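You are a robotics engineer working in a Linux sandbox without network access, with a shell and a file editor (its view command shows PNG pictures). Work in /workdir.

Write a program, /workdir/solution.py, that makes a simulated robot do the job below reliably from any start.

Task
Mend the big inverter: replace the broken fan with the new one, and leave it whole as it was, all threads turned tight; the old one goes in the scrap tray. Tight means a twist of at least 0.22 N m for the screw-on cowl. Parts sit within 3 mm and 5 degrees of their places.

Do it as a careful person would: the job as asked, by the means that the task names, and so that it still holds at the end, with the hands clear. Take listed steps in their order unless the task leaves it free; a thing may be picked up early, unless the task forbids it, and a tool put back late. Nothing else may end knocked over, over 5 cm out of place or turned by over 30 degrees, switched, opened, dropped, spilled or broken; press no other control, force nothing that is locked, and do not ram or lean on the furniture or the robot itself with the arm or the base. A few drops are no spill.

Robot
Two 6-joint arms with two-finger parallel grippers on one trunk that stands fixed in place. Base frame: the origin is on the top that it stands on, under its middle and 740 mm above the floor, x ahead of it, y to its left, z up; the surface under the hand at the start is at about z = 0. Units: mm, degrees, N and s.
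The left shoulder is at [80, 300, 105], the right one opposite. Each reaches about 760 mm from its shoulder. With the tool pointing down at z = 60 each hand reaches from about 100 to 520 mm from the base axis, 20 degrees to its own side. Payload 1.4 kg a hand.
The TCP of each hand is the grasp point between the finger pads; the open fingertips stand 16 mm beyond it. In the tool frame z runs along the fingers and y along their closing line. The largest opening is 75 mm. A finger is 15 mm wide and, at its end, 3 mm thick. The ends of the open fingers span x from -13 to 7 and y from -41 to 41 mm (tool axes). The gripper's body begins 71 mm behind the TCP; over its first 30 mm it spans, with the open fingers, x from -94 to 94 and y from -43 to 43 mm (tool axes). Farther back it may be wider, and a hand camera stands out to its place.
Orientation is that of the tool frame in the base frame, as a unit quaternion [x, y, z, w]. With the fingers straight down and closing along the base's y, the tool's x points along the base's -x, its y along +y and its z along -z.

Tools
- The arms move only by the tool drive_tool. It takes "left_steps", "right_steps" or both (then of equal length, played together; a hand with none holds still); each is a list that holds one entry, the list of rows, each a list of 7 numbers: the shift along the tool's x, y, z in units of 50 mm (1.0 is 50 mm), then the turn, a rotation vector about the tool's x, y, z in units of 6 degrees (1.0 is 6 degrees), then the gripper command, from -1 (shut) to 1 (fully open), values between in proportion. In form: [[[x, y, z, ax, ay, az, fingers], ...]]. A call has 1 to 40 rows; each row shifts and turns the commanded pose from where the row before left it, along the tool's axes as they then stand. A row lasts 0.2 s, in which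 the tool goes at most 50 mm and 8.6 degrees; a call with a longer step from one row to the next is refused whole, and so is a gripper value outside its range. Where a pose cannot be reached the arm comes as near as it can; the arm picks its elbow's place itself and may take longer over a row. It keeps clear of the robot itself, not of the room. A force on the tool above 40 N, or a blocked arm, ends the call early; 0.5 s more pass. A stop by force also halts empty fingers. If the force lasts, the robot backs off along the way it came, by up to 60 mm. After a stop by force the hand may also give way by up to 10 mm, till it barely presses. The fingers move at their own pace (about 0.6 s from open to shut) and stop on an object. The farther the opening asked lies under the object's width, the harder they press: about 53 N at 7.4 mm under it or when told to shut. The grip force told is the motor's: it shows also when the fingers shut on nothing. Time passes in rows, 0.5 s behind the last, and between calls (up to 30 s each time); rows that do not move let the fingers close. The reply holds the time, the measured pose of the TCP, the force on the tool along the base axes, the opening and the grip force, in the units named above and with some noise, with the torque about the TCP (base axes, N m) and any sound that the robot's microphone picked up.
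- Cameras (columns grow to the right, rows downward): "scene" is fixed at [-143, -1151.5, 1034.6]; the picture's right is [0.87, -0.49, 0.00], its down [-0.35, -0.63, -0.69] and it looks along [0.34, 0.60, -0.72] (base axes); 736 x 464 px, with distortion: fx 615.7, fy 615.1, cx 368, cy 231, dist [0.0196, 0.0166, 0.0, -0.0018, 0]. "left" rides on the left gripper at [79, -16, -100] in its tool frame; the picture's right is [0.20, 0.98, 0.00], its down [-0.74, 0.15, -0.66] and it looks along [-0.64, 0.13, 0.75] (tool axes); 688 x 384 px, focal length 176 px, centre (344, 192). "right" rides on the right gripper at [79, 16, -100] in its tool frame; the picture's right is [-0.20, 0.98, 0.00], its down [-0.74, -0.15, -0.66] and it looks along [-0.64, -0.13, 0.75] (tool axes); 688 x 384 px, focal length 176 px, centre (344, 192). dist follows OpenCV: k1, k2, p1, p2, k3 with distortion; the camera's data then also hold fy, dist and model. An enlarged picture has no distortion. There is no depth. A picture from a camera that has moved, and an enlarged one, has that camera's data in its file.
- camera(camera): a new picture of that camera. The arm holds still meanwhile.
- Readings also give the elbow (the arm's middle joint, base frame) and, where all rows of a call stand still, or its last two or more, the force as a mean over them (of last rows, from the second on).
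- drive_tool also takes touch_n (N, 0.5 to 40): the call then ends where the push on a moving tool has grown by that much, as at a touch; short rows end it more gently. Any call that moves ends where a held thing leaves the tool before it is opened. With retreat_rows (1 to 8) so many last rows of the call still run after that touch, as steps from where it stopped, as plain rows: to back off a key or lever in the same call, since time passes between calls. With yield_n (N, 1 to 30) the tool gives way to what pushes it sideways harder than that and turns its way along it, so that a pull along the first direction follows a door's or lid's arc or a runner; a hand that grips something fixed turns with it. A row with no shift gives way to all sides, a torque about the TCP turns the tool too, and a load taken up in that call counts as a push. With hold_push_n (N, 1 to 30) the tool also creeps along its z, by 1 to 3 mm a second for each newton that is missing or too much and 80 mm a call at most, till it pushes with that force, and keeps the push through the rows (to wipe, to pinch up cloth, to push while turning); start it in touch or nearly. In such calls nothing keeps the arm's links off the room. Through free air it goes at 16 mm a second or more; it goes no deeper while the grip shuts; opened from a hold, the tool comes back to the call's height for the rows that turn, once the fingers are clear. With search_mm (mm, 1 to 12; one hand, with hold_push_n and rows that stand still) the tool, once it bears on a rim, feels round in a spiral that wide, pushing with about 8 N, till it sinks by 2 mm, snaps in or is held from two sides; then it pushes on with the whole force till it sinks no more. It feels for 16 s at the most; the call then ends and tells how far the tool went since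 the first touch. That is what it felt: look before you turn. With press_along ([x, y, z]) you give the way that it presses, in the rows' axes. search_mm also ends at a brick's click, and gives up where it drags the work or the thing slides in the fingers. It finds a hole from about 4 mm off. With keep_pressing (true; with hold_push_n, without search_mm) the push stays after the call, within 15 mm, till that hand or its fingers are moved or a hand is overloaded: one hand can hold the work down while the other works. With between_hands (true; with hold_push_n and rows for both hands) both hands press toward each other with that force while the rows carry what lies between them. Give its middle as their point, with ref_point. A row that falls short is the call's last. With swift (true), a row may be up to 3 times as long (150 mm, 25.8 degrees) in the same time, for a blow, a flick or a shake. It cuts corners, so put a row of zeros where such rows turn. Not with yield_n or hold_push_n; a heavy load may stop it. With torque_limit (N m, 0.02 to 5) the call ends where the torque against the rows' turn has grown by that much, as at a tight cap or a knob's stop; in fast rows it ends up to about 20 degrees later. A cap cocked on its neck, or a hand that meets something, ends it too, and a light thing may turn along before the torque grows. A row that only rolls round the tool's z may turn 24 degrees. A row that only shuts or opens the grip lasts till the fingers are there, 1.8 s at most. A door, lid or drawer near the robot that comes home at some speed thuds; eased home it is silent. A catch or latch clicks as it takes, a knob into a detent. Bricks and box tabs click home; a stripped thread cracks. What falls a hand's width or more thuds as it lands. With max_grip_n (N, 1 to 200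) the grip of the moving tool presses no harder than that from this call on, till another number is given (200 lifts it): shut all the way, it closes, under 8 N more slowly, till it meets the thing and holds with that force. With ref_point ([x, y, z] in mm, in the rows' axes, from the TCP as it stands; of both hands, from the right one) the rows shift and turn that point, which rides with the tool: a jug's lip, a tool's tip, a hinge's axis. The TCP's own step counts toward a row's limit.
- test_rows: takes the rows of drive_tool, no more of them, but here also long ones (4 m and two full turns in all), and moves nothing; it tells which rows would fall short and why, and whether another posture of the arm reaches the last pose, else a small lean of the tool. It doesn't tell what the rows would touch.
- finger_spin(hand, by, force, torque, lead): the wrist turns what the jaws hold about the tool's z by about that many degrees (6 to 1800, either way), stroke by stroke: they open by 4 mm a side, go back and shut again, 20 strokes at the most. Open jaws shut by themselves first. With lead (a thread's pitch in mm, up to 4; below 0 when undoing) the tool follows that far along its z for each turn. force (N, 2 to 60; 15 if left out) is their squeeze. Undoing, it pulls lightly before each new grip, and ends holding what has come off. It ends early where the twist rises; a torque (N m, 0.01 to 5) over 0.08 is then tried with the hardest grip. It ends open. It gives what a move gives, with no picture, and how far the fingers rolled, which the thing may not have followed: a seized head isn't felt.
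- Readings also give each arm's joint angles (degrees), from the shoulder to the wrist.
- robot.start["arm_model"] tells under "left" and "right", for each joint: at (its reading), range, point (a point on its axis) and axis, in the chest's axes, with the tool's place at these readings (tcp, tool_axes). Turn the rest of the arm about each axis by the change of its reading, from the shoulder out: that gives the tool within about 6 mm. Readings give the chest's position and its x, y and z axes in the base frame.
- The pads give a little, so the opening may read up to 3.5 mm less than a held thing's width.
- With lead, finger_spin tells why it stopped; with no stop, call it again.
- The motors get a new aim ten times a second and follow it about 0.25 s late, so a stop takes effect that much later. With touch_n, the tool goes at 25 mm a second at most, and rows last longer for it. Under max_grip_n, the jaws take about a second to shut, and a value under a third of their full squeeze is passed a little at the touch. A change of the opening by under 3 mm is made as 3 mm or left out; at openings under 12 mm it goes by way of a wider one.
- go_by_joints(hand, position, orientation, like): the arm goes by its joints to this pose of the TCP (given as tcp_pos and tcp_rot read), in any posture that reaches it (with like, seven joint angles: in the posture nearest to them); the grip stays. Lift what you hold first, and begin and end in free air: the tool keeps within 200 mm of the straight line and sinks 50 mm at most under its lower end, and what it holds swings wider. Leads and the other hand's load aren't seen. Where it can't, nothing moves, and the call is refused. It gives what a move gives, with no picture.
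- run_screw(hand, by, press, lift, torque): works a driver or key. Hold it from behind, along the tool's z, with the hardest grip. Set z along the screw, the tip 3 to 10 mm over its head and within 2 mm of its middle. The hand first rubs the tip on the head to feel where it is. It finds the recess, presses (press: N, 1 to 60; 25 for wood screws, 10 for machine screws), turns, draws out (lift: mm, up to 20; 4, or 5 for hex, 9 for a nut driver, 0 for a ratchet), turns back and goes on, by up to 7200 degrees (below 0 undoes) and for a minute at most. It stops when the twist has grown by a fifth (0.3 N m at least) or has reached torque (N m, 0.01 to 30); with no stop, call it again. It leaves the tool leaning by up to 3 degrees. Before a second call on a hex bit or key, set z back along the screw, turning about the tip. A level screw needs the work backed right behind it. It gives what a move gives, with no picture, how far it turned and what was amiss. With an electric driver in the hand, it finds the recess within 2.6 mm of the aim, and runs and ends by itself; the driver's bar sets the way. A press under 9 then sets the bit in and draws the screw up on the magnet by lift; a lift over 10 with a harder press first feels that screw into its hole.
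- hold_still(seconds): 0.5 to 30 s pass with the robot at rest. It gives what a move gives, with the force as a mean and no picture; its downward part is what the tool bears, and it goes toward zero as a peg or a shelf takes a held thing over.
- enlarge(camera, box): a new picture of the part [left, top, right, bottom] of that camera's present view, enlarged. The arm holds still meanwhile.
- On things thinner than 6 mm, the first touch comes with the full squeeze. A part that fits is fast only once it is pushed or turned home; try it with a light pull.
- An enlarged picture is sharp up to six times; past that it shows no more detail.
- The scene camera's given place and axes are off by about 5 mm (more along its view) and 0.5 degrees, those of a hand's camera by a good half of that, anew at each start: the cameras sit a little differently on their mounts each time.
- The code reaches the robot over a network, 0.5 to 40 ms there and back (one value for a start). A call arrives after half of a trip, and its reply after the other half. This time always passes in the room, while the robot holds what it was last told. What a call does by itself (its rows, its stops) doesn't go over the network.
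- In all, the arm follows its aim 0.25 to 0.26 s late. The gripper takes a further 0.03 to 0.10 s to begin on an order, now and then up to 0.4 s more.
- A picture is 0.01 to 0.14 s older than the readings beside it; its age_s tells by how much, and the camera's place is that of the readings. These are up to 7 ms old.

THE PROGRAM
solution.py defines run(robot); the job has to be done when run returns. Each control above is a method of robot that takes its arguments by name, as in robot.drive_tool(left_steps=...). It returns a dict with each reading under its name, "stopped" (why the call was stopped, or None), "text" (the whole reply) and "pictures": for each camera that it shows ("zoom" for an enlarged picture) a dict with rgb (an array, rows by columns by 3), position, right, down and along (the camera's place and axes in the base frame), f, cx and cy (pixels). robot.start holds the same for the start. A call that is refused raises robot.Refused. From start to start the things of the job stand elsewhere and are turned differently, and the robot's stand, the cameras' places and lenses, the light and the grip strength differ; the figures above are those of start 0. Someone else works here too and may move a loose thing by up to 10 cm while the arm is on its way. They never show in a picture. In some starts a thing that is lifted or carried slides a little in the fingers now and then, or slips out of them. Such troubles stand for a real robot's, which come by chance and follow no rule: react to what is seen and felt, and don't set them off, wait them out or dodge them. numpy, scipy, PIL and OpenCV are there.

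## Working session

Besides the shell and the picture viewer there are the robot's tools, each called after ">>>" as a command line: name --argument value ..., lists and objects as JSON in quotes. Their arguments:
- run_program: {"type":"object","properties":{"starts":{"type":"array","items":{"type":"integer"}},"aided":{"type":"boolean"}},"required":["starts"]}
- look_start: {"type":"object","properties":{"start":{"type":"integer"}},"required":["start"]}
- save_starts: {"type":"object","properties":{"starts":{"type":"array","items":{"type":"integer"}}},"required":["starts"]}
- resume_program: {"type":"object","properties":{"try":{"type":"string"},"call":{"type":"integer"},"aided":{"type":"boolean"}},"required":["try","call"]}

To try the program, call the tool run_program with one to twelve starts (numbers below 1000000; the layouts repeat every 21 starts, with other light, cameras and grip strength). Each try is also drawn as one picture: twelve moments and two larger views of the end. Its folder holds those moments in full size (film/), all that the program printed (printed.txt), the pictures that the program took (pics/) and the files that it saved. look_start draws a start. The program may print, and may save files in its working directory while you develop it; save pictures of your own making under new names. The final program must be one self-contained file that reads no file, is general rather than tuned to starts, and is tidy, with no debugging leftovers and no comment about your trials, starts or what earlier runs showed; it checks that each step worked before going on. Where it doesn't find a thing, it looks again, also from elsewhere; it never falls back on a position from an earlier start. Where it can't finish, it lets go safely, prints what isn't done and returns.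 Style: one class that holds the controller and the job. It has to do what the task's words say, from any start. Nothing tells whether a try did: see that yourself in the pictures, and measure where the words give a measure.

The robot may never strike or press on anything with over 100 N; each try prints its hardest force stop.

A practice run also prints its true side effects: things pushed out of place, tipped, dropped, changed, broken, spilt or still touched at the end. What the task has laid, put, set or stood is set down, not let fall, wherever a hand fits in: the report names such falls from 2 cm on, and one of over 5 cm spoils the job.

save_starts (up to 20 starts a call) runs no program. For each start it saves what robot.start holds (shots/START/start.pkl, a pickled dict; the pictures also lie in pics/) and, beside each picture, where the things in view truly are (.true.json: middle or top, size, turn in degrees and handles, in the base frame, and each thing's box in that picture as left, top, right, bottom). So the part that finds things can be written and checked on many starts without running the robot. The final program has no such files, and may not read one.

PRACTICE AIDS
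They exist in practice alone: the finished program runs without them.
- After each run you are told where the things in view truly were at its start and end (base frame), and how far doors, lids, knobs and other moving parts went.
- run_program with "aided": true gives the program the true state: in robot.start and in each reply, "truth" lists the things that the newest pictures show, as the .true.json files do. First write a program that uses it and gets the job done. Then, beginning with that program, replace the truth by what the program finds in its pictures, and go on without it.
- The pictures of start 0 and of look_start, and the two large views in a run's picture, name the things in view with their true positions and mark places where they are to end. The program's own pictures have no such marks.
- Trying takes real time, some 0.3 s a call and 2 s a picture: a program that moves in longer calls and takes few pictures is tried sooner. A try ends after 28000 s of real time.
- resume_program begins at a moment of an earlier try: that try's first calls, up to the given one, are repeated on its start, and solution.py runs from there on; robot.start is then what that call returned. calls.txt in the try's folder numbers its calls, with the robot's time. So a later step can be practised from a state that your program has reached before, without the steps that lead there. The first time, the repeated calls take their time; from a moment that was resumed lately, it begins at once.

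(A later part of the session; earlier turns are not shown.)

```bash
cd /workdir; cat src/part1.py
```

```text
"""Mend the big inverter: cowl off, filter out, change the fan, filter in, cowl on tight.

Lengths are in mm and angles in degrees. A pose is a 4 x 4 matrix. The frame of a thing lies in
the middle of its underside, x along its grip bar; that of the inverter lies under its neck.
"""
from types import SimpleNamespace as Record

import cv2
import numpy as np
from scipy.ndimage import gaussian_filter1d, maximum_filter
from scipy.optimize import least_squares
from scipy.spatial import ConvexHull
from scipy.spatial.transform import Rotation

X, Y, Z = np.eye(3)
SOFT = 0.06


def frame(position=(0, 0, 0), axes=np.eye(3)):
    pose = np.eye(4)
    pose[:3, :3], pose[:3, 3] = axes, position
    return pose


def shift(x, y, z):
    return frame((x, y, z))


def turn(vector):
    return frame(axes=Rotation.from_rotvec(vector, degrees=True).as_matrix())


def upright(x, y, z, yaw):
    return shift(x, y, z) @ turn(yaw * Z)


def nudged(pose, step):
    """The pose shifted by step[:3] and turned about its own origin by step[3:]."""
    return frame(pose[:3, 3] + step[:3], turn(step[3:])[:3, :3] @ pose[:3, :3])


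def gap(start, end):
    """The step that nudges one pose to another."""
    spin = Rotation.from_matrix(end[:3, :3] @ start[:3, :3].T).as_rotvec(degrees=True)
    return np.r_[end[:3, 3] - start[:3, 3], spin]


def placed(pose, points):
    """Points of a frame, or of each in a stack of frames, in the frame that the pose is given in."""
    return points @ np.swapaxes(pose[..., :3, :3], -1, -2) + pose[..., None, :3, 3]


def heading(pose):
    return np.degrees(np.arctan2(pose[1, 0], pose[0, 0]))


def lean(pose):
    return np.degrees(np.arccos(np.clip(pose[2, 2], -1, 1)))


def wrapped(angle, period=360):
    return (angle + period / 2) % period - period / 2


def length(vectors):
    return np.linalg.norm(vectors, axis=-1)


def grid(*ranges):
    return np.stack(np.meshgrid(*ranges, indexing="ij"), -1).reshape(-1, len(ranges)).astype(float)


def around(half, step):
    return step * np.arange(-round(half / step), round(half / step) + 1)


def solid(corners):
    """A convex body, as its corners and the planes of its faces."""
    corners = np.array(corners, float)
    return Record(corners=corners, planes=np.unique(ConvexHull(corners).equations.round(5), axis=0))


def block(xs, ys, zs):
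    return solid(grid(xs, ys, zs))


def drum(radii, zs, angles=range(0, 360, 20), middle=(0, 0)):
    radius, angle, z = grid(radii, np.radians(angles), zs).T
    return solid(np.c_[middle[0] + radius * np.cos(angle), middle[1] + radius * np.sin(angle), z])


def edge(start, end, lighter, faces=(Z, Z), count=1):
    """Samples of an edge: point, direction, way to its lighter side, two normals that must face the camera."""
    start, end = np.array(start, float), np.array(end, float)
    return np.array([[start + (end - start) * (i + 0.5) / count, (end - start) / length(end - start), lighter, *faces]
                     for i in range(count)])


def tinted(tint, *edges):
    """Edges with a sixth row: the weights of red, green and blue by which one side is lighter."""
    edges = np.vstack(edges)
    return np.concatenate([edges, np.tile(tint, (len(edges), 1, 1))], axis=1)


def spun(count, *edges):
    """Edges repeated evenly round z."""
    return np.vstack([np.vstack(edges) @ turn(360 * i / count * Z)[:3, :3].T for i in range(count)])


def circle(radius, z, lighter, face=Z, count=48):
    return spun(count, edge((radius, -1, z), (radius, 1, z), lighter, (face, face)))


def outline(half_x, half_y, z, outward, facing=0, step=4, corner=2):
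    """A rectangle, lighter outside (outward 1) or inside (-1), of walls that face the camera (1) or not (-1)."""
    return spun(2, *[edge(out * side - along * (half - corner) + z * Z, out * side + along * (half - corner) + z * Z,
                          outward * out, (facing * out if facing else Z, Z), round(2 * (half - corner) / step))
                     for out, side, along, half in ((X, half_x, Y, half_y), (Y, half_y, X, half_x))])


def silhouette(half, height, outward):
    """The outline of a square box against what lies behind it."""
    uprights = [edge((half, side * half, 2), (half, side * half, height - 2), outward * side * Y, (X, -side * Y), 7)
                for side in (1, -1)]
    return np.vstack([outline(half, half, height, outward, -1), outline(half, half, 0, outward, 1), spun(4, *uprights)])


def stripes(count, inner, outer, half_width, z, samples):
    return spun(count, *[edge((inner, side * half_width, z), (outer, side * half_width, z), -side * Y, count=samples)
                         for side in (1, -1)])


def bar_lines(half_x, half_y, low, high):
    """The straight edges of a grip bar, each as its own set of samples."""
    lines = [((x, -half_y, z), (x, half_y, z)) for x in (-half_x, half_x) for z in (low, high)]
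    lines += [((-half_x, y, z), (half_x, y, z)) for y in (-half_y, half_y) for z in (low, high)]
    lines += [((x, y, low), (x, y, high)) for x in (-half_x, half_x) for y in (-half_y, half_y)]
    return [edge(start, end, (1, 1, 1), count=round(length(np.subtract(end, start))))[2:-2] for start, end in lines]


PALE, BLUE, BROWN = (0, 0.5, 0.5), (0, 0, 1), (1.3, 0, -0.9)
RED, YELLOW, NEUTRAL = (1, -0.5, -0.5), (0.2, 0.8, -1), (-1, 0, 1)


def fan_model(hue, *edges):
    hole = circle(27.9, 25, X)
    return Record(
        top=25, height=41, radius=34, span=42, period=180, likeness=90, hue=hue, bar=bar_lines(17.7, 5.7, 25, 40.7),
        edges=np.vstack([tinted(PALE, hole[abs(hole[:, 0, 1]) > 8]), *edges]),
        solids=[block((-30, 30), (-30, 30), (0, 25)), block((-18, 18), (-6, 6), (25, 41))],
        entry=86, seat=55, rest=57, hold=35.5, widths=(12, 36), grips=range(0, 360, 90), rise=50)


def inverter_model():
    body = [block((-178, -31), (-78, 78), (0, 85)), block((31, 88), (-78, 78), (0, 85)),
            block((-31, 31), (31, 78), (0, 85)), block((-31, 31), (-78, -31), (0, 85))]
    neck = [drum((46.7, 50.3), (85, 98), (a, a + 15, a + 30)) for a in range(0, 360, 30)]
    lid = outline(125, 75.2, 85, -1, 0, 10)
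    lid[:, 0, 0] -= 45
    edges = tinted(RED, lid, outline(35, 35, 85, 1), circle(50.3, 98, X, -X), circle(50.3, 85, X, X),
                   circle(46.7, 98, -X, X), circle(46.7, 85, -X, -X))
    return Record(top=85, radius=70, span=62, period=360, likeness=360, hue=None, bar=[], edges=edges, solids=body + neck)


MODELS = {
    "inverter": inverter_model(),
    "cowl": Record(
        top=44, height=64, radius=55, span=55, period=180, likeness=18, hue=NEUTRAL, bar=bar_lines(23.7, 6.7, 44, 63.7),
        edges=tinted(PALE, stripes(20, 31.5, 48.5, 2.25, 44, 3), circle(30, 44, X, Z, 20), circle(50, 44, -X, Z, 20)),
        solids=[drum([55], (0, 44)), block((-24, 24), (-7, 7), (44, 64))],
        entry=98, seat=86, rest=92, hold=55.5, widths=(14, 48), grips=range(0, 360, 90), rise=42),
    "filter": Record(
        top=19, height=34, radius=45, span=45, period=60, likeness=60, hue=NEUTRAL, bar=[],
        edges=tinted(PALE, stripes(6, 11, 39, 1.6, 19.8, 6), circle(40.9, 19, X), circle(45.1, 19, -X, -X)),
        solids=[drum([45], (0, 19)), drum([9], (19, 34))],
        entry=98, seat=85, rest=85, hold=30, widths=(17, 17), grips=range(0, 360, 30), rise=36),
    "old fan": fan_model(NEUTRAL, tinted(BLUE, silhouette(30, 25, -1))),
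    "new fan": fan_model((-1.5, 0, 1), tinted(BROWN, silhouette(30, 25, 1)), tinted(PALE, outline(30, 30, 24.6, -1, 1))),
    "tray": Record(
        top=30, radius=60, span=90, period=180, likeness=180, hue=(0, 1, -1), bar=[],
        edges=tinted(YELLOW, outline(70, 60, 30, -1, -1, 6, 10), outline(68, 58, 1, -1, 1, 6, 10)),
        solids=[block((-68, 68), (-58, 58), (1, 4))] + [block((s * 66, s * 68), (-58, 58), (1, 30)) for s in (1, -1)]
        + [block((-68, 68), (s * 56, s * 58), (1, 30)) for s in (1, -1)]),
}


def finger_solids(opening):
    corners = np.array([(5, 0, 17), (-7.5, 0, 17), (5, 3.5, 17), (-7.5, 3.5, 17), (-71, 0, -58), (-71, 24, -58),
                        (4, 0, -58), (4, 24, -58)])
    return [solid((corners + (0, opening / 2, 0)) * (1, side, 1)) for side in (1, -1)]


def finger_shape(opening, camera_side):
    """The outlines of the far and the near fingertip, as the hand's camera sees them."""
    outlines = {-1: [(-25.1, 0.6, -5.1), (-7.2, 0.8, 16.6), (4.6, 1.05, 16.8), (4.7, 2.75, 16.8), (3.9, 6, 4.3),
                     (2.95, 9.05, -7.4)],
                1: [(-24.8, 0.75, -4.9), (-5.75, 0.65, 17.6), (4.1, 1.5, 16.45), (4.15, 3.2, 16.45), (3.8, 5.85, 4.25),
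                    (2.75, 8.55, -7.5)]}
    edges = []
    for nearness, corners in outlines.items():
        side = nearness * camera_side
        corners = (np.array(corners) + (0, opening / 2, 0)) * (1, side, 1)
        lighter = (-side * Y, -side * Y, Z, side * Y, side * Y)
        for start, end, way, count in zip(corners, corners[1:], lighter, (10, 4, 2, 6, 6)):
            edges.append(edge(start + 0.1 * (end - start), end - 0.1 * (end - start), way, (-Z, -Z), count))
    return Record(edges=tinted((1, 0, 0), *edges), solids=[])


def camera_pose(picture):
    axes = Rotation.from_matrix(np.array([picture["right"], picture["down"], picture["along"]]).T).as_matrix()
    return frame(picture["position"], axes)


def view_of(picture, pose):
    return Record(rgb=np.asarray(picture["rgb"], np.float32), pose=pose, dist=picture.get("dist"),
                  focal=np.array([picture["f"], picture.get("fy", picture["f"])]),
                  centre=np.array([picture["cx"], picture["cy"]]))


def project(view, points):
    local = (points - view.pose[:3, 3]) @ view.pose[:3, :3]
    flat = local[..., :2] / np.maximum(local[..., 2:], 1)
    if view.dist is not None:
        square = np.minimum((flat ** 2).sum(-1, keepdims=True), 4)
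        flat = flat * (1 + square * (view.dist[0] + square * view.dist[1]))
    return flat * view.focal + view.centre


def pixels_per_mm(view, point):
    return view.focal[0] / max((point - view.pose[:3, 3]) @ view.pose[:3, 2], 30)


def sample(image, pixels, outside=0.0):
    """The image at rows and columns of pixel places."""
    pixels = np.clip(pixels, -9, 9999).astype(np.float32)
    return np.concatenate([cv2.remap(image, part, None, cv2.INTER_LINEAR, borderValue=(outside,) * 4)
                           for part in np.array_split(pixels, len(pixels) // 30000 + 1)])


def hidden(eye, points, bodies):
    """Which points lie behind one of the bodies, a list of (pose, solid, slack)."""
    covered = np.zeros(len(points), bool)
    for pose, body, slack in bodies:
        normals = body.planes[:, :3] @ pose[:3, :3].T
        height = (points - pose[:3, 3]) @ normals.T + body.planes[:, 3] - slack
        rate = (eye - points) @ normals.T + 1e-9
        enters = np.where(rate < 0, -height / rate, 0).max(1)
        leaves = np.where(rate > 0, -height / rate, 1).min(1)
        covered |= np.maximum(enters, 0) < np.minimum(leaves, 1)
    return covered


def visible(view, pose, shape, bodies=()):
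    """The samples of a shape's edges that neither it nor other bodies hide."""
    edges, bodies = shape.edges, [(pose, part, -0.8) for part in shape.solids] + list(bodies)
    points, eye = placed(pose, edges[:, 0]), view.pose[:3, 3]
    rays = (eye - points) / length(eye - points)[:, None]
    pixels = project(view, points)
    inside = ((pixels > 4) & (pixels < np.array(view.rgb.shape[1::-1]) - 5)).all(1)
    facing = ((rays[:, None] * (edges[:, 3:5] @ pose[:3, :3].T)).sum(2) > 0.01).all(1)
    return edges[inside & facing & ~hidden(eye, points, bodies)]


def edge_pixels(view, pose, edges):
    """Where the samples fall in the picture, and the unit steps across to their lighter sides."""
    pixels, ahead, aside = (project(view, placed(pose, edges[:, 0] + 0.1 * way)) for way in (0, edges[:, 1], edges[:, 2]))
    across = (ahead - pixels)[:, ::-1] * (-1, 1)
    across *= (np.sign((across * (aside - pixels)).sum(1)) / (length(across) + 1e-12))[:, None]
    return pixels, across


def slope_fields(view, blur):
    """The slopes of each colour along the picture's rows and columns, as shares of the brightness."""
    smooth = cv2.GaussianBlur(view.rgb, (0, 0), blur)
    return [np.gradient(smooth, axis=axis) * np.float32(blur) / (smooth.mean(2, keepdims=True) + 15) for axis in (1, 0)]


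def match(view, fields, pose, shape, offsets, bodies=()):
    """How well (up to 1) the edges lie on the picture's slopes, for the pose shifted by each of the offsets."""
    edges = visible(view, pose, shape, bodies)
    if len(edges) < 6:
        return np.zeros(len(offsets))
    across = edge_pixels(view, pose, edges)[1]
    pixels = project(view, placed(pose, edges[:, 0]) + offsets[:, None])
    right, down = (np.einsum("ijk,jk->ij", sample(field, pixels), edges[:, 5]) for field in fields)
    return ((right * across[:, 0] + down * across[:, 1]) / (np.hypot(right, down) + SOFT)).sum(1) / (len(edges) + 6)


def find_edges(view, pose, edges, reach):
    """For each sample the nearby point of the picture where it gets lighter fastest, and how clearly."""
    pixels, across = edge_pixels(view, pose, edges)
    steps = around(reach + 3, 0.5)
    lines = pixels[:, None] + steps[:, None] * across[:, None]
    colours = np.mean([sample(view.rgb, lines + side * across[:, None, ::-1] * (-1, 1)) for side in around(2, 1)], 0)
    slopes = 2 * gaussian_filter1d((colours * edges[:, None, 5]).sum(2), 1.8, axis=1, order=1)
    favoured = slopes * np.exp(-0.35 * (steps / reach) ** 2)
    best, row = favoured[:, 6:-6].argmax(1) + 6, np.arange(len(edges))
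    before, peak, after = (slopes[row, best + i] for i in (-1, 0, 1))
    offset = steps[best] + 0.25 * np.clip((before - after) / np.minimum(before - 2 * peak + after, -1e-6), -2, 2)
    clarity = peak / (colours[row, best].mean(1) + 15) * (peak + 0.2 >= np.maximum(before, after))
    return pixels + offset[:, None] * across, across, np.clip((clarity - 0.008) / 0.04, 0, 1)


def fit(view, pose, shape, spread, bodies=(), reach=3.0):
    """Fit a shape to a picture, from a pose that is known to within spread (six values).

    Gives the pose, the share of the visible samples that lie on an edge, and their number.
    """
    prior, firmness = pose, np.diag(np.array(spread, float) ** -2)
    scale = pixels_per_mm(view, placed(pose, shape.edges[:, 0]).mean(0))
    for span in np.maximum([reach * scale, 0.7 * reach * scale, 0.4 * reach * scale, 3, 2], 2):
        shown = visible(view, pose, shape, bodies)
        if len(shown) < 12:
            return prior, 0.0, 0
        found, across, clarity = find_edges(view, pose, shown, span)
        for narrowing in (2, 3, 4.5, 6):
            points = placed(pose, shown[:, 0])
            pixels = project(view, points)
            misses = ((found - pixels) * across).sum(1)
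            rates = np.stack([((project(view, points + 0.01 * way) - pixels) * across).sum(1) for way in (X, Y, Z)], 1)
            rates = 100 * np.c_[rates, np.radians(np.cross(points - pose[:3, 3], rates))]
            noise = max(0.8, span / narrowing)
            weighted = rates.T * clarity / (1 + (misses / noise) ** 2) ** 2 / noise ** 2
            pose = nudged(pose, np.linalg.solve(weighted @ rates + firmness,
                                                weighted @ misses + firmness @ gap(pose, prior)))
    good = (abs(misses) < max(1.2, 0.4 * scale)) & (clarity > 0.1)
    return pose, good.mean(), int(good.sum())


def blobs(view, model, z, xs, ys, step=4.0):
    """Places, best first, where a patch of the thing's hue and size stands out on all sides."""
    xs, ys = (np.arange(low - 120, high + 120, step) for low, high in (xs, ys))
    points = grid(xs, ys, [z + model.top]).reshape(len(xs), len(ys), 3)
    hues = cv2.GaussianBlur(np.log(view.rgb + 8) @ np.float32(model.hue), (0, 0), 1)
    plan = sample(hues, project(view, points), np.nan)
    plan[np.isnan(plan)] = np.median(hues)
    x, y = np.meshgrid(*[around(1.6 * model.radius + 16, step)] * 2, indexing="ij")
    radius, sector = np.hypot(x, y), np.arctan2(y, x) // (np.pi / 4) % 8
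    ring = (radius > 1.6 * model.radius) & (radius < 1.6 * model.radius + 16)
    inner, *outer = (cv2.filter2D(plan, -1, (mask / mask.sum()).astype(np.float32))
                     for mask in [radius < 0.9 * model.radius] + [ring & (sector == i) for i in range(8)])
    contrast = inner - np.sort(outer, axis=0)[2:7].mean(0)
    border = round(120 / step)
    peaks = (contrast == maximum_filter(contrast, round(model.radius / step))) & (contrast > 0.04)
    peaks[:border] = peaks[-border:] = peaks[:, :border] = peaks[:, -border:] = False
    order = np.argsort(-contrast[peaks])
    return points[peaks][order] - model.top * Z, contrast[peaks][order]


def bar_evidence(view, pose, model, bodies):
    """How clearly the picture shows lines, lighter or darker, where the grip bar has its edges."""
    total, step = 0.0, pixels_per_mm(view, pose[:3, 3] + model.top * Z) / 4
    for line in model.bar:
        shown = visible(view, pose, Record(edges=line, solids=model.solids), bodies)
        if len(shown) > 3:
            pixels, across = edge_pixels(view, pose, shown)
            grey = sample(view.rgb, pixels[:, None] + around(8, 1)[:, None] * step * across[:, None]).mean(2)
            slopes = gaussian_filter1d(np.log(grey + 10), 1.5, axis=1, order=1)[:, 4:-4]
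            agreement = abs((slopes / (abs(slopes) + 0.005)).mean(0)).max()
            total += length(pixels[-1] - pixels[0]) * (agreement - 0.4)
    return total


def recognise(view, model, guesses, offsets, spread, bodies=(), enough=0.6):
    """The thing's pose, fitted from the likeliest of the shifted guesses, or None where it isn't there."""
    fields = slope_fields(view, max(1.3 * pixels_per_mm(view, guesses[0][:3, 3] + model.top * Z), 1))
    scores = np.array([match(view, fields, guess, model, offsets, bodies) for guess in guesses])
    turns, fits = np.array([gap(guesses[0], guess)[3:] for guess in guesses]), []
    for _ in range(4):
        guess, offset = np.unravel_index(scores.argmax(), scores.shape)
        pose = shift(*offsets[offset]) @ guesses[guess]
        for reach in (3, 2):
            pose, share, count = fit(view, pose, model, spread, bodies, reach)
        fits.append((share * count / (count + 6), share >= enough and count >= 22, pose))
        if share > 0.85 and count > 40:
            break
        scores[np.ix_(length(turns - turns[guess]) < 9, length(offsets - offsets[offset]) < 5)] = -1
    _, found, pose = max(fits, key=lambda entry: entry[0])
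    return pose if found else None


def along_bar(view, pose, model, bodies):
    """Of the turns in which a thing's body looks alike, that which its grip bar shows."""
    turns = [pose @ turn(angle * Z) for angle in range(0, model.period, model.likeness)]
    return max(turns, key=lambda turned: bar_evidence(view, turned, model, bodies))
```

```bash
cd /workdir; cat src/part2.py; sed -n 1,470p src/part3.py
```

```text
FLIP = turn(180 * Y)


def arm_lengths(model, chest):
    """The arm's base and link vectors, read off its model at the posture with the tool straight down."""
    joints, pose, points = (0, 1, 3, 4, 5, 6), np.eye(4), []
    for joint, angle in zip(joints, (0, 0, 90, 90, 90, 0)):
        point, axis = np.array(model["point"][joint]), np.array(model["axis"][joint])
        points.append(placed(pose, point[None])[0])
        pose = pose @ frame(point) @ turn(axis / length(axis) * (angle - model["at"][joint])) @ frame(-point)
    tcp = placed(pose, np.array([model["tcp"]]))[0]
    base, wrist = points[0] * (1, 1, 0), np.r_[points[5][:2], points[4][2]]
    links = np.diff([base, *points[1:4], wrist], axis=0) * (1, 0, 1)
    limits = np.array(model["range"], float)[list(joints)]
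    limits[0], limits[2, 0] = np.array([-1, 1]) * abs(limits[0]).min(), 26
    return Record(base=base + chest, links=links, offset=(tcp - wrist) * (-1, 0, -1), limits=limits)


def forward(build, joints):
    """The tool's poses for rows of joint angles."""
    q = np.atleast_2d(joints)
    pitches = np.cumsum(np.c_[np.zeros(len(q)), q[:, 1:4] - (0, 90, 90)], axis=1)
    wrist = sum(Rotation.from_euler("ZY", np.c_[q[:, 0], pitch], degrees=True).apply(link)
                for pitch, link in zip(pitches.T, build.links))
    axes = (Rotation.from_euler("ZY", np.c_[q[:, 0], pitches[:, 3]], degrees=True)
            * Rotation.from_euler("XZ", np.c_[90 - q[:, 4], -q[:, 5]], degrees=True)).as_matrix() @ FLIP[:3, :3]
    poses = np.tile(np.eye(4), (len(q), 1, 1))
    poses[:, :3, :3], poses[:, :3, 3] = axes, build.base + wrist + axes @ build.offset
    return poses


def backward(build, poses):
    """Rows of joint angles for the tool's poses; an arm that is too short is left stretched."""
    poses = np.reshape(poses, (-1, 4, 4))
    wrist = poses[:, :3, 3] - poses[:, :3, :3] @ build.offset - build.base
    swing = np.degrees(np.arctan2(wrist[:, 1], wrist[:, 0]))
    local = Rotation.from_rotvec(np.outer(-swing, Z), degrees=True).as_matrix() @ poses[:, :3, :3] @ FLIP[:3, :3]
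    pitch = np.arctan2(local[:, 0, 2], local[:, 2, 2])
    side = np.degrees(np.arcsin(np.clip(local[:, 1, 2], -1, 1)))
    roll = np.degrees(np.arctan2(local[:, 1, 0], local[:, 1, 1]))
    shoulder, upper, fore, hand = build.links @ (1, 0, -1j)
    span = length(wrist[:, :2]) - 1j * wrist[:, 2] - shoulder - hand * np.exp(1j * pitch)
    bend = np.arccos(np.clip((abs(span) ** 2 - abs(upper) ** 2 - abs(fore) ** 2) / (2 * abs(upper * fore)), -1, 1))
    elbow = bend - np.angle(fore / upper)
    lift = np.angle(span / (upper + fore * np.exp(1j * elbow)))
    lift, elbow, pitch = np.degrees([lift, elbow, pitch])
    return np.c_[swing, lift, elbow + 90, pitch - lift - elbow + 90, 90 + side, -roll]


def surroundings(model, pose, margin):
    """Points round the part of a thing that is measured."""
    return placed(pose, drum([model.span + margin], (max(model.top - 30, 0), model.top + 5)).corners)


def grip_pose(model, yaw, tilt):
    """The tool in a thing's frame: pads on its handle, fingers tilted about their closing line."""
    return upright(0, 0, model.hold, yaw) @ turn(-tilt * Y) @ FLIP @ shift(0, 0, -10)


PLAY = np.array([0.16, 0, 0, 0, 0.12, 0.1])
PITCH = 3.0
FREE_TURN = 620
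STROKE_TILT = 20
TWIST = 0.7
HAND = np.vstack([grid((-94, -60, -30, 0, 30, 60, 94), (-43, 0, 43), (-71,)), grid((-94, 104), (-43, 0, 43), (-105,)),
                  grid((-38, -15, 5), (-25, 0, 25), (-20,)), grid((-62, -30, 5), (-45, 0, 45), (-45,)),
                  grid((-100, 10), (-50, 50), (-170, -230))])
LOOSE_HEIGHT = 64
ZONE = ((60, 530), (-800, 800))
ON_BENCH, AT_NECK, IN_HAND = (5, 5, 5, 0.7, 0.7, 5), (4, 4, 0.7, 0.25, 0.25, 3), (3, 0.6, 3, 0.5, 3, 1)
LOOSE = (20, 20, 20, 6, 6, 10)


class Setback(Exception):
    """A step did not go as meant; it may be tried again."""


class Mender:
    """Finds the parts, moves the arms and does the job."""

    def __init__(self, robot):
        self.robot = robot
        self.poses = {}
        self.avoided = []
        self.main = None
        self.turned = 0.0
        self.filter_yaw = None
        self.snapped = False
        self.arms = [self.new_arm(name, side) for name, side in (("left", 1), ("right", -1))]
        self.take_readings(robot.start)

    # Readings and the arms' own errors

    def new_arm(self, name, side):
        start = self.robot.start
        build = arm_lengths(start["arm_model"][name], np.array(start["chest position"]))
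        reading = frame(start[f"{name}_tcp_pos"], Rotation.from_quat(start[f"{name}_tcp_rot"]).as_matrix())
        arm = Record(name=name, side=side, build=build, first=reading, command=reading, fingers=1.0,
                     joints=backward(build, reading)[0], lag=np.zeros(6), errors=np.zeros(15), calibrated=False,
                     mount=np.linalg.inv(reading) @ camera_pose(start["pictures"][name]), load=None, held=None,
                     barred=[])
        home = self.post(arm, 0)
        arm.room = solid(np.vstack([placed(home, np.vstack([HAND, grid([0], (-45, 45), [17])])),
                                    drum([60], (0, 380), middle=build.base).corners]))
        return arm

    def take_readings(self, reply):
        for arm in self.arms:
            if f"{arm.name}_tcp_pos" in reply:
                axes = Rotation.from_quat(reply[f"{arm.name}_tcp_rot"]).as_matrix()
                arm.reading = frame(reply[f"{arm.name}_tcp_pos"], axes)
                joints = backward(arm.build, arm.reading)[0]
                arm.lag, arm.joints = np.clip(arm.lag + joints - arm.joints, -PLAY, PLAY), joints
                arm.opening, arm.torque = reply[f"{arm.name}_opening"], reply[f"{arm.name}_ft_torque"][2]

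    def call(self, control, **arguments):
        try:
            reply = getattr(self.robot, control)(**arguments)
        except self.robot.Refused as refusal:
            raise Setback(f"{control} was refused: {refusal}") from refusal
        self.take_readings(reply)
        self.snapped |= "snap" in reply.get("text", "")
        return reply

    @staticmethod
    def true_tool(arm, joints, errors):
        """Errors are six joint offsets, a shift of the base, and a shift and a turn of the camera."""
        return shift(*errors[6:9]) @ forward(arm.build, joints + errors[:6])

    def tool(self, arm):
        return self.true_tool(arm, arm.joints - arm.lag, arm.errors)[0]

    @staticmethod
    def joints_for(arm, tools):
        return backward(arm.build, shift(*-arm.errors[6:9]) @ tools) - arm.errors[:6] + arm.lag

    @staticmethod
    def leeway(arm, joints):
        return np.minimum(joints - arm.build.limits[:, 0], arm.build.limits[:, 1] - joints).min(-1)

    @staticmethod
    def bearing(arm, pose):
        x, y, _ = pose[:3, 3] - arm.build.base
        return np.degrees(np.arctan2(y, x))

    @staticmethod
    def distance(arm, pose):
        return length((pose[:3, 3] - arm.build.base)[:2])

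    # Room to move

    def furniture(self, arm):
        """What stands fixed in a hand's way: the shelf, the mast, both arms, and a wall beyond the idle arm."""
        fixed = [solid([(x, y, z) for y in (-1000, 1000) for x, z in ((535, 0), (535, 75), (700, 380), (700, 0))]),
                 drum([50], (0, 90)), drum([32], (0, 700)), drum([52], (0, 150), middle=arm.build.base)]
        fixed += [other.room for other in self.arms if other is not arm]
        if self.main is not None:
            fixed.append(block((-200, 700), -self.main.side * np.array([420, 600]), (0, 700)))
        return [(np.eye(4), body) for body in fixed]

    def things(self, but=None):
        return [(pose, part) for name, pose in self.poses.items() if name != but for part in MODELS[name].solids]

    @staticmethod
    def clearance(points, obstacles):
        """The least distance from the obstacles of each set of points."""
        least = np.full(points.shape[:-2], np.inf)
        for pose, body in obstacles:
            heights = (points - pose[:3, 3]) @ (pose[:3, :3] @ body.planes[:, :3].T) + body.planes[:, 3]
            least = np.minimum(least, heights.max(-1).min(-1))
        return least

    def post(self, arm, bearing, distance=0):
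        """A high pose near the arm's base, from which its camera overlooks the bench."""
        return upright(*arm.build.base[:2], 0, bearing) @ shift(max(distance, 170), 0, 205) @ turn(-12 * Y) @ FLIP

    def within_reach(self, arm, tool):
        """The joints for a pose in free air, with the fingers tilted outward as far as the wrist needs."""
        axis = turn(self.bearing(arm, tool) * Z)[:3, 1]
        joints = self.joints_for(arm, np.array([nudged(tool, np.r_[0, 0, 0, -tilt * axis]) for tilt in range(60)]))
        fits = self.leeway(arm, joints) > 2.5
        if not fits.any():
            raise Setback(f"a pose is beyond the {arm.name} arm")
        return joints[fits.argmax()]

    def column(self, arm, tool, height):
        """The joints on the way straight up from a pose to a height."""
        rise = max(height - tool[2, 3], 0)
        return np.array([self.within_reach(arm, shift(0, 0, dz) @ tool) for dz in np.linspace(0, rise, int(rise / 15) + 2)])

    # Moving

    @staticmethod
    def rows_for(arm, joints, pace, turn_pace):
        """The robot's rows from the commanded pose through rows of joint angles, and the pose where they end."""
        rows, pose = [], arm.command
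        for goal in forward(arm.build, joints):
            step = gap(pose, goal)
            count = int(max(length(step[:3]) / pace, length(step[3:]) / turn_pace)) + 1
            for _ in range(count):
                axes = pose[:3, :3].T
                rows.append([*(axes @ step[:3] / count / 50).tolist(), *(axes @ step[3:] / count / 6).tolist(), arm.fingers])
                pose = nudged(pose, step / count)
        return rows, pose

    def drive(self, arm, joints, pace=25.0, rests=0, **options):
        """Go through rows of joint angles, at most pace mm in a row of the robot's."""
        rows, arm.command = self.rows_for(arm, joints, pace, 7)
        rows += [[0.0] * 6 + [arm.fingers]] * rests
        for first in range(0, len(rows), 40):
            reply = self.call("drive_tool", **{f"{arm.name}_steps": [rows[first:first + 40]]}, **options)
            if reply["stopped"]:
                break
        miss = gap(arm.reading, arm.command)
        if reply["stopped"] or "hold_push_n" in options or length(miss[:3]) > 20 or length(miss[3:]) > 8:
            arm.command = arm.reading
        if arm.load and arm.opening < 5:
            self.find_fallen(arm)
        if reply["stopped"] and not {"touch_n", "torque_limit"} & set(options):
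            raise Setback(f"the {arm.name} hand met something: {reply['stopped']}")
        return reply

    def stay(self, arm, rests=0, **options):
        return self.drive(arm, backward(arm.build, arm.command), rests=rests, **options)

    def glide(self, arm, tool, pace=25.0, **options):
        joints = self.joints_for(arm, tool)
        if self.leeway(arm, joints)[0] < 0.8:
            raise Setback(f"a pose is beyond the {arm.name} arm")
        return self.drive(arm, joints, pace, **options)

    def settle(self, arm, tool, tolerance=0.6, tries=5):
        """Work off what the soft joints leave between the tool and a pose in free air."""
        for _ in range(tries):
            miss = gap(self.tool(arm), tool)
            if length(miss[:3] * (1, 1, 0.6)) < tolerance and length(miss[3:]) < 1.2 * tolerance:
                return
            arm.command = arm.reading
            self.glide(arm, tool, 8)

    def route(self, arm, goal):
        """The joints for going up, across at the lowest height that is clear, and down to the goal."""
        start = self.tool(arm)
        points = [HAND] + [finger.corners for finger in finger_solids(75 if arm.load is None else arm.opening)]
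        if arm.load:
            points += [placed(arm.held, part.corners) for part in MODELS[arm.load].solids]
        points, fixed, things = np.vstack(points), self.furniture(arm), self.things(arm.load)
        margin = 8 if arm.calibrated else 22
        fixed_margin = min(4, self.clearance(placed(start, points), fixed) - 4)
        floor = LOOSE_HEIGHT + margin if length(gap(start, goal)[:2]) > 60 else margin
        for height in np.arange(max(start[2, 3], goal[2, 3]), 290, 8):
            up, down = (self.column(arm, pose, height) for pose in (start, goal))
            across = np.linspace(up[-1], down[-1], int(abs(down[-1] - up[-1]).max() / 3) + 2)
            swept = placed(self.true_tool(arm, across, arm.errors), points)
            if (self.clearance(swept, fixed).min() > fixed_margin and self.clearance(swept, things).min() > margin
                    and swept[..., 2].min() > floor):
                return up, across[::-2][::-1], down[::-1]
        raise Setback(f"no clear way for the {arm.name} hand")

    def follow(self, arm, up, across, down):
        top, end = self.true_tool(arm, down[[0, -1]], arm.errors)
        if abs(up[-1] - up[0]).max() > 0.4:
            self.drive(arm, up[1:])
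        self.drive(arm, across, 30)
        if top[2, 3] > end[2, 3] + 2:
            self.settle(arm, top, 5, 2)
            self.drive(arm, down[1:], 15)
        self.settle(arm, end, 2.5, 3)
        if length(gap(self.tool(arm), end)[:3]) > 12:
            raise Setback(f"the {arm.name} hand fell short")

    def travel(self, arm, goal):
        self.follow(arm, *self.route(arm, goal))

    def approach(self, arm, tool, height):
        """Travel to a height above a pose, or bar that pose from later plans if the arm can't get down to it."""
        try:
            legs = self.route(arm, shift(0, 0, height) @ tool)
            joints = np.vstack([*legs, self.column(arm, tool, tool[2, 3] + height)[::-1]])
            beside = self.joints_for(arm, np.array([shift(*step) @ tool for step in grid((-9, 9), (-9, 9), [0])]))
            rows = self.rows_for(arm, np.vstack([joints[::-(len(joints) // 30 + 1)][::-1], beside]), np.inf, np.inf)[0]
            if "fall short" in self.call("test_rows", **{f"{arm.name}_steps": [rows]})["text"]:
                raise Setback(f"the {arm.name} arm would fall short")
        except Setback:
            arm.barred.append(tool)
            return False
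        self.follow(arm, *legs)
        return True

    def lower(self, arm, tool, beyond=0.0, touch=6, step=3.0):
        """Go down to a pose, or so far beyond it, in short steps that keep to the line.

        It ends where something is in the way, and gives the height that is left.
        """
        top, halts = self.tool(arm)[2, 3] - tool[2, 3], 0
        for count, height in enumerate(np.linspace(top, -beyond, int(abs(top + beyond) / step) + 2)[1:]):
            before = self.tool(arm)[2, 3]
            arm.command = nudged(arm.command, 0.7 * gap(arm.command, arm.reading))
            reply = self.glide(arm, shift(0, 0, height) @ tool, step * 0.7, touch_n=touch + 4 * halts if count else 18)
            halts = halts + 1 if reply["stopped"] and before - self.tool(arm)[2, 3] < 1.2 else 0
            if halts == 2:
                break
        return self.tool(arm)[2, 3] - tool[2, 3]

    def press(self, arm, force, rests=5):
        down = self.tool(arm)[:3, :3].T @ -Z
        return self.stay(arm, rests, hold_push_n=force, press_along=down.tolist())

    def set_fingers(self, arm, opening):
        arm.fingers = float(np.clip(opening / 37.5 - 1, -1, 1))
        self.stay(arm)

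    def park(self, arm):
        home = self.post(arm, 0)
        if length(gap(self.tool(arm), home)[:3]) > 30:
            self.travel(arm, home)

    def use(self, arm):
        for other in self.arms:
            if other is not arm:
                self.park(other)

    # Seeing

    def snapshot(self, arm, points=None):
        """A picture of a hand's camera (the scene's for no arm), enlarged about the points if some are given."""
        name = arm.name if arm else "scene"
        if points is None:
            picture = self.call("camera", camera=name)["pictures"][name]
        else:
            whole = self.robot.start["pictures"][name]
            eye = self.tool(arm) @ nudged(arm.mount, arm.errors[9:]) if arm else camera_pose(whole)
            size = np.array(whole["rgb"].shape[1::-1])
            pixels = np.clip(project(view_of(whole, eye), points), 0, size)
            half = size / 2 * np.clip((np.ptp(pixels, axis=0) / size).max(), 1 / 6, 0.99)
            centre = np.clip((pixels.min(0) + pixels.max(0)) / 2, half, size - half)
            box = np.r_[centre - half, centre + half].astype(int).tolist()
            picture = self.call("enlarge", camera=name, box=box)["pictures"]["zoom"]
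        if arm is None:
            return view_of(picture, camera_pose(picture))
        reading = frame(arm.reading[:3, 3], camera_pose(picture)[:3, :3] @ arm.mount[:3, :3].T)
        joints = backward(arm.build, reading)[0] - arm.lag
        view = view_of(picture, self.true_tool(arm, joints, arm.errors)[0] @ nudged(arm.mount, arm.errors[9:]))
        view.joints = joints
        return view

    def covers(self, arm, name):
        """The bodies that may hide a thing from a camera."""
        poses = {other: pose for other, pose in self.poses.items() if other != name}
        fingers = []
        if arm:
            fingers = [(self.tool(arm), finger, 1.5) for finger in finger_solids(arm.opening)]
            if arm.load not in (None, name):
                poses[arm.load] = self.tool(arm) @ arm.held
        return fingers + [(pose, part, 1.0 if arm and other == arm.load else -0.5)
                          for other, pose in poses.items() for part in MODELS[other].solids]

    def examine(self, arm, view, name, guess, spread, half=12, heights=(0,), swing=None, enough=0.6):
        """Recognise a thing that stands about as guessed; of its like turns, give that nearest to the guess."""
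        model, covers = MODELS[name], self.covers(arm, name)
        step = 190 / model.radius
        turns = np.arange(0, model.likeness, step) if swing is None else around(swing, step)
        offsets = grid(around(half, 2), around(half, 2), heights)
        pose = recognise(view, model, [guess @ turn(angle * Z) for angle in turns], offsets, spread, covers, enough)
        if pose is None:
            return None
        pose = along_bar(view, pose, model, covers)
        return pose @ turn(model.period * round(wrapped(heading(guess) - heading(pose)) / model.period) * Z)

    def look(self, arm, name, half=12):
        """Measure a thing where it is thought to stand; tells whether it is there."""
        model, known = MODELS[name], self.poses[name]
        guess = upright(*known[:3, 3], heading(known))
        view = self.snapshot(arm, surroundings(model, guess, half))
        if name == "inverter":
            pose = self.examine(arm, view, name, shift(0, 0, -guess[2, 3]) @ guess, AT_NECK, 8, swing=6)
        else:
            pose = self.examine(arm, view, name, guess, ON_BENCH, half + 2, (-5, 0, 5))
        if pose is not None:
            self.poses[name] = pose
        return pose is not None

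    def scan(self, arm, name, heights, last):
        """Look for a thing in one camera's whole view, and check the likeliest places in enlarged pictures."""
        model, view, places = MODELS[name], self.snapshot(arm), []
        for height in heights:
            for place, contrast in zip(*blobs(view, model, height, *ZONE)):
                middle = (place + model.top * Z)[None]
                if not hidden(view.pose[:3, 3], middle, self.covers(arm, name))[0] and (
                        name in ("cowl", "old fan") or self.clearance(middle, self.things(name)) > 15):
                    nearness = 0 if last is None else np.exp(-length(place[:2] - last[:2, 3]) / 150)
                    places.append((contrast * (1 + 2 * nearness), place))
        for _, place in sorted(places, key=lambda entry: -entry[0])[:3]:
            view = self.snapshot(arm, surroundings(model, frame(place), 30))
            guess = upright(*place, 0 if last is None else heading(last))
            spread = ON_BENCH if arm is None or arm.calibrated else LOOSE
            pose = self.examine(arm, view, name, guess, spread, 26, (0,) if spread is ON_BENCH else (-14, 0, 14), enough=0.66)
            if pose is not None:
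                eye, middle = view.pose[:3, 3], pose[:3, 3] + model.top * Z
                if spread is ON_BENCH:
                    middle = eye + (middle - eye) * (place[2] + model.top - eye[2]) / (middle[2] - eye[2])
                self.poses[name] = upright(*middle[:2], place[2], heading(pose))
                return True
        return False

    def lookouts(self, last):
        """The cameras to search with, one after the other; the arms are taken to new places in between."""
        arms = sorted(self.arms, key=lambda arm: (arm is not self.main, arm.side))
        if last is not None:
            yield min(arms, key=lambda arm: length(gap(self.tool(arm), last)[:3]))
        yield None
        for arm in arms:
            bearings = -arm.side * np.array((0, 40, 75, -40, -75) if arm is self.main else (0, 40, 75))
            aim = -arm.side * 30 if last is None else self.bearing(arm, last)
            for bearing in sorted(bearings, key=lambda bearing: abs(bearing - aim)):
                self.use(arm)
                self.travel(arm, self.post(arm, bearing))
                yield arm
                yield None

    def search(self, name, heights=(0,)):
        """Find a thing anew: with the cameras as they stand, then from other places."""
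        last, was_fitted = self.poses.get(name), self.at_neck(name) is not None
        if not any(self.scan(arm, name, heights, last) for arm in self.lookouts(last)):
            raise Setback(f"the {name} was not found")
        if was_fitted and self.at_neck(name) is None and self.poses[name][2, 3] > 40:
            self.find_inverter(self.poses["inverter"], 110, 30)

    def find_inverter(self, guess, half, swing):
        """Recognise the inverter from above a guessed place; what sits in it goes along if it has been moved."""
        arm, fitted = self.main, {name: self.at_neck(name) for name in self.poses}
        self.use(arm)
        for side in (0, 20, -20):
            self.travel(arm, self.post(arm, self.bearing(arm, guess) + side, self.distance(arm, guess) - 90))
            pose = self.examine(arm, self.snapshot(arm), "inverter", guess, AT_NECK, half, swing=swing, enough=0.75)
            if pose is not None:
                self.poses["inverter"] = pose
                self.poses.update({name: pose @ inside for name, inside in fitted.items() if inside is not None})
                return
        raise Setback("the inverter was not found")

    def check_inverter(self, arm):
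        if not self.look(arm, "inverter"):
            self.find_inverter(self.poses["inverter"], 110, 30)
            raise Setback("the inverter was not where it had been")

    def see_fingertips(self, arm):
        """Where the fingertips appear in the tool frame, by the camera's stated mount; None against a dark ground."""
        view = self.snapshot(arm, placed(self.tool(arm), grid((-30, 18), (-54, 54), (-10, 25))))
        view.pose = arm.mount
        tips, offsets = finger_shape(arm.opening, np.sign(arm.mount[1, 3])), grid(*[around(11, 1)] * 3)
        scores = match(view, slope_fields(view, 3), np.eye(4), tips, offsets)
        pose, share, _ = fit(view, shift(*offsets[scores.argmax()]), tips, (5, 5, 5, 0.3, 0.3, 0.3), reach=1)
        return placed(pose, 10 * Z[None])[0] if share > 0.65 else None

    def calibrate(self, arm, name):
        """Learn the arm's errors by viewing a thing that stands level at a known height from several sides."""
        model, sights, tips = MODELS[name], [], None
        self.use(arm)
        self.set_fingers(arm, 75)
        for x, y, z, swing, tilt in ((-25, 0, 68, 0, 20), (0, 0, 42, 50, 20), (0, 0, 42, -50, 20), (-40, 45, 50, -15, 20),
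                                     (15, -30, 40, 10, 20), (0, 0, 45, 30, 28), (-20, 0, 55, -30, 15), (0, 20, 45, 60, 15)):
            known = self.poses[name]
            spot = upright(*known[:3, 3], self.bearing(arm, known)) @ upright(x, y, model.height + z, swing)
            try:
                self.travel(arm, spot @ turn(-tilt * Y) @ FLIP)
            except Setback:
                continue
            if tips is None:
                tips = self.see_fingertips(arm)
            half = (40, 20, 14)[min(len(sights), 2)]
            view = self.snapshot(arm, surroundings(model, known, half))
            pose = self.examine(arm, view, name, known, LOOSE, half, around(half / 3, 7))
            if pose is not None:
                sights.append((view.joints, np.linalg.inv(view.pose) @ pose @ shift(0, 0, model.top)))
                misses = self.solve_errors(arm, name, sights, tips)
            if len(sights) >= 5 and tips is not None or not sights and swing:
                break
        if len(sights) < 3 or np.median(length(misses[:, :3])) > 2.5:
            arm.errors = np.zeros(15)
            self.search(name, (known[2, 3],))
            raise Setback(f"the {name} was not seen well enough to calibrate the {arm.name} arm")
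        arm.calibrated = True

    def solve_errors(self, arm, name, sights, tips):
        model, known = MODELS[name], self.poses[name]
        joints, seen = (np.array(part) for part in zip(*sights))
        first = backward(arm.build, arm.first)
        noise = np.repeat((0.5, 0.25) if name == "cowl" else (0.8, 0.8), 3)

        def misses(values):
            mark = upright(*values[15:17], known[2, 3] + model.top, values[17])
            poses = self.true_tool(arm, joints, values) @ nudged(arm.mount, values[9:15]) @ seen
            steps = np.array([gap(mark, pose @ turn(model.likeness * round(
                wrapped(values[17] - heading(pose)) / model.likeness) * Z)) for pose in poses])
            return steps

        def residuals(values):
            scaled = (misses(values) / noise).ravel()
            drift = self.true_tool(arm, first, values)[0, :3, 3] - arm.first[:3, 3]
            parts = [scaled / (1 + scaled ** 2 / 6) ** 0.25, drift / 6, values[:6] / (0.7, 0.7, 0.7, 4, 4, 4),
                     values[9:12] / 5, values[12:15] / 0.3]
            if tips is not None:
                moved = nudged(arm.mount, values[9:15]) @ np.linalg.inv(arm.mount)
                parts.append((placed(moved, tips[None])[0] - 10 * Z) / 0.5)
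            return np.concatenate(parts)

        latest = self.true_tool(arm, joints[-1], arm.errors)[0] @ nudged(arm.mount, arm.errors[9:]) @ seen[-1]
        values = least_squares(residuals, np.r_[arm.errors, latest[:2, 3], heading(latest)]).x
        arm.errors = values[:15]
        self.poses[name] = upright(*values[15:17], known[2, 3], values[17])
        return misses(values)

    def find_fallen(self, arm):
        name, arm.load = arm.load, None
        last = self.tool(arm) @ arm.held
        self.poses[name] = upright(*last[:2, 3], 0, heading(last))
```

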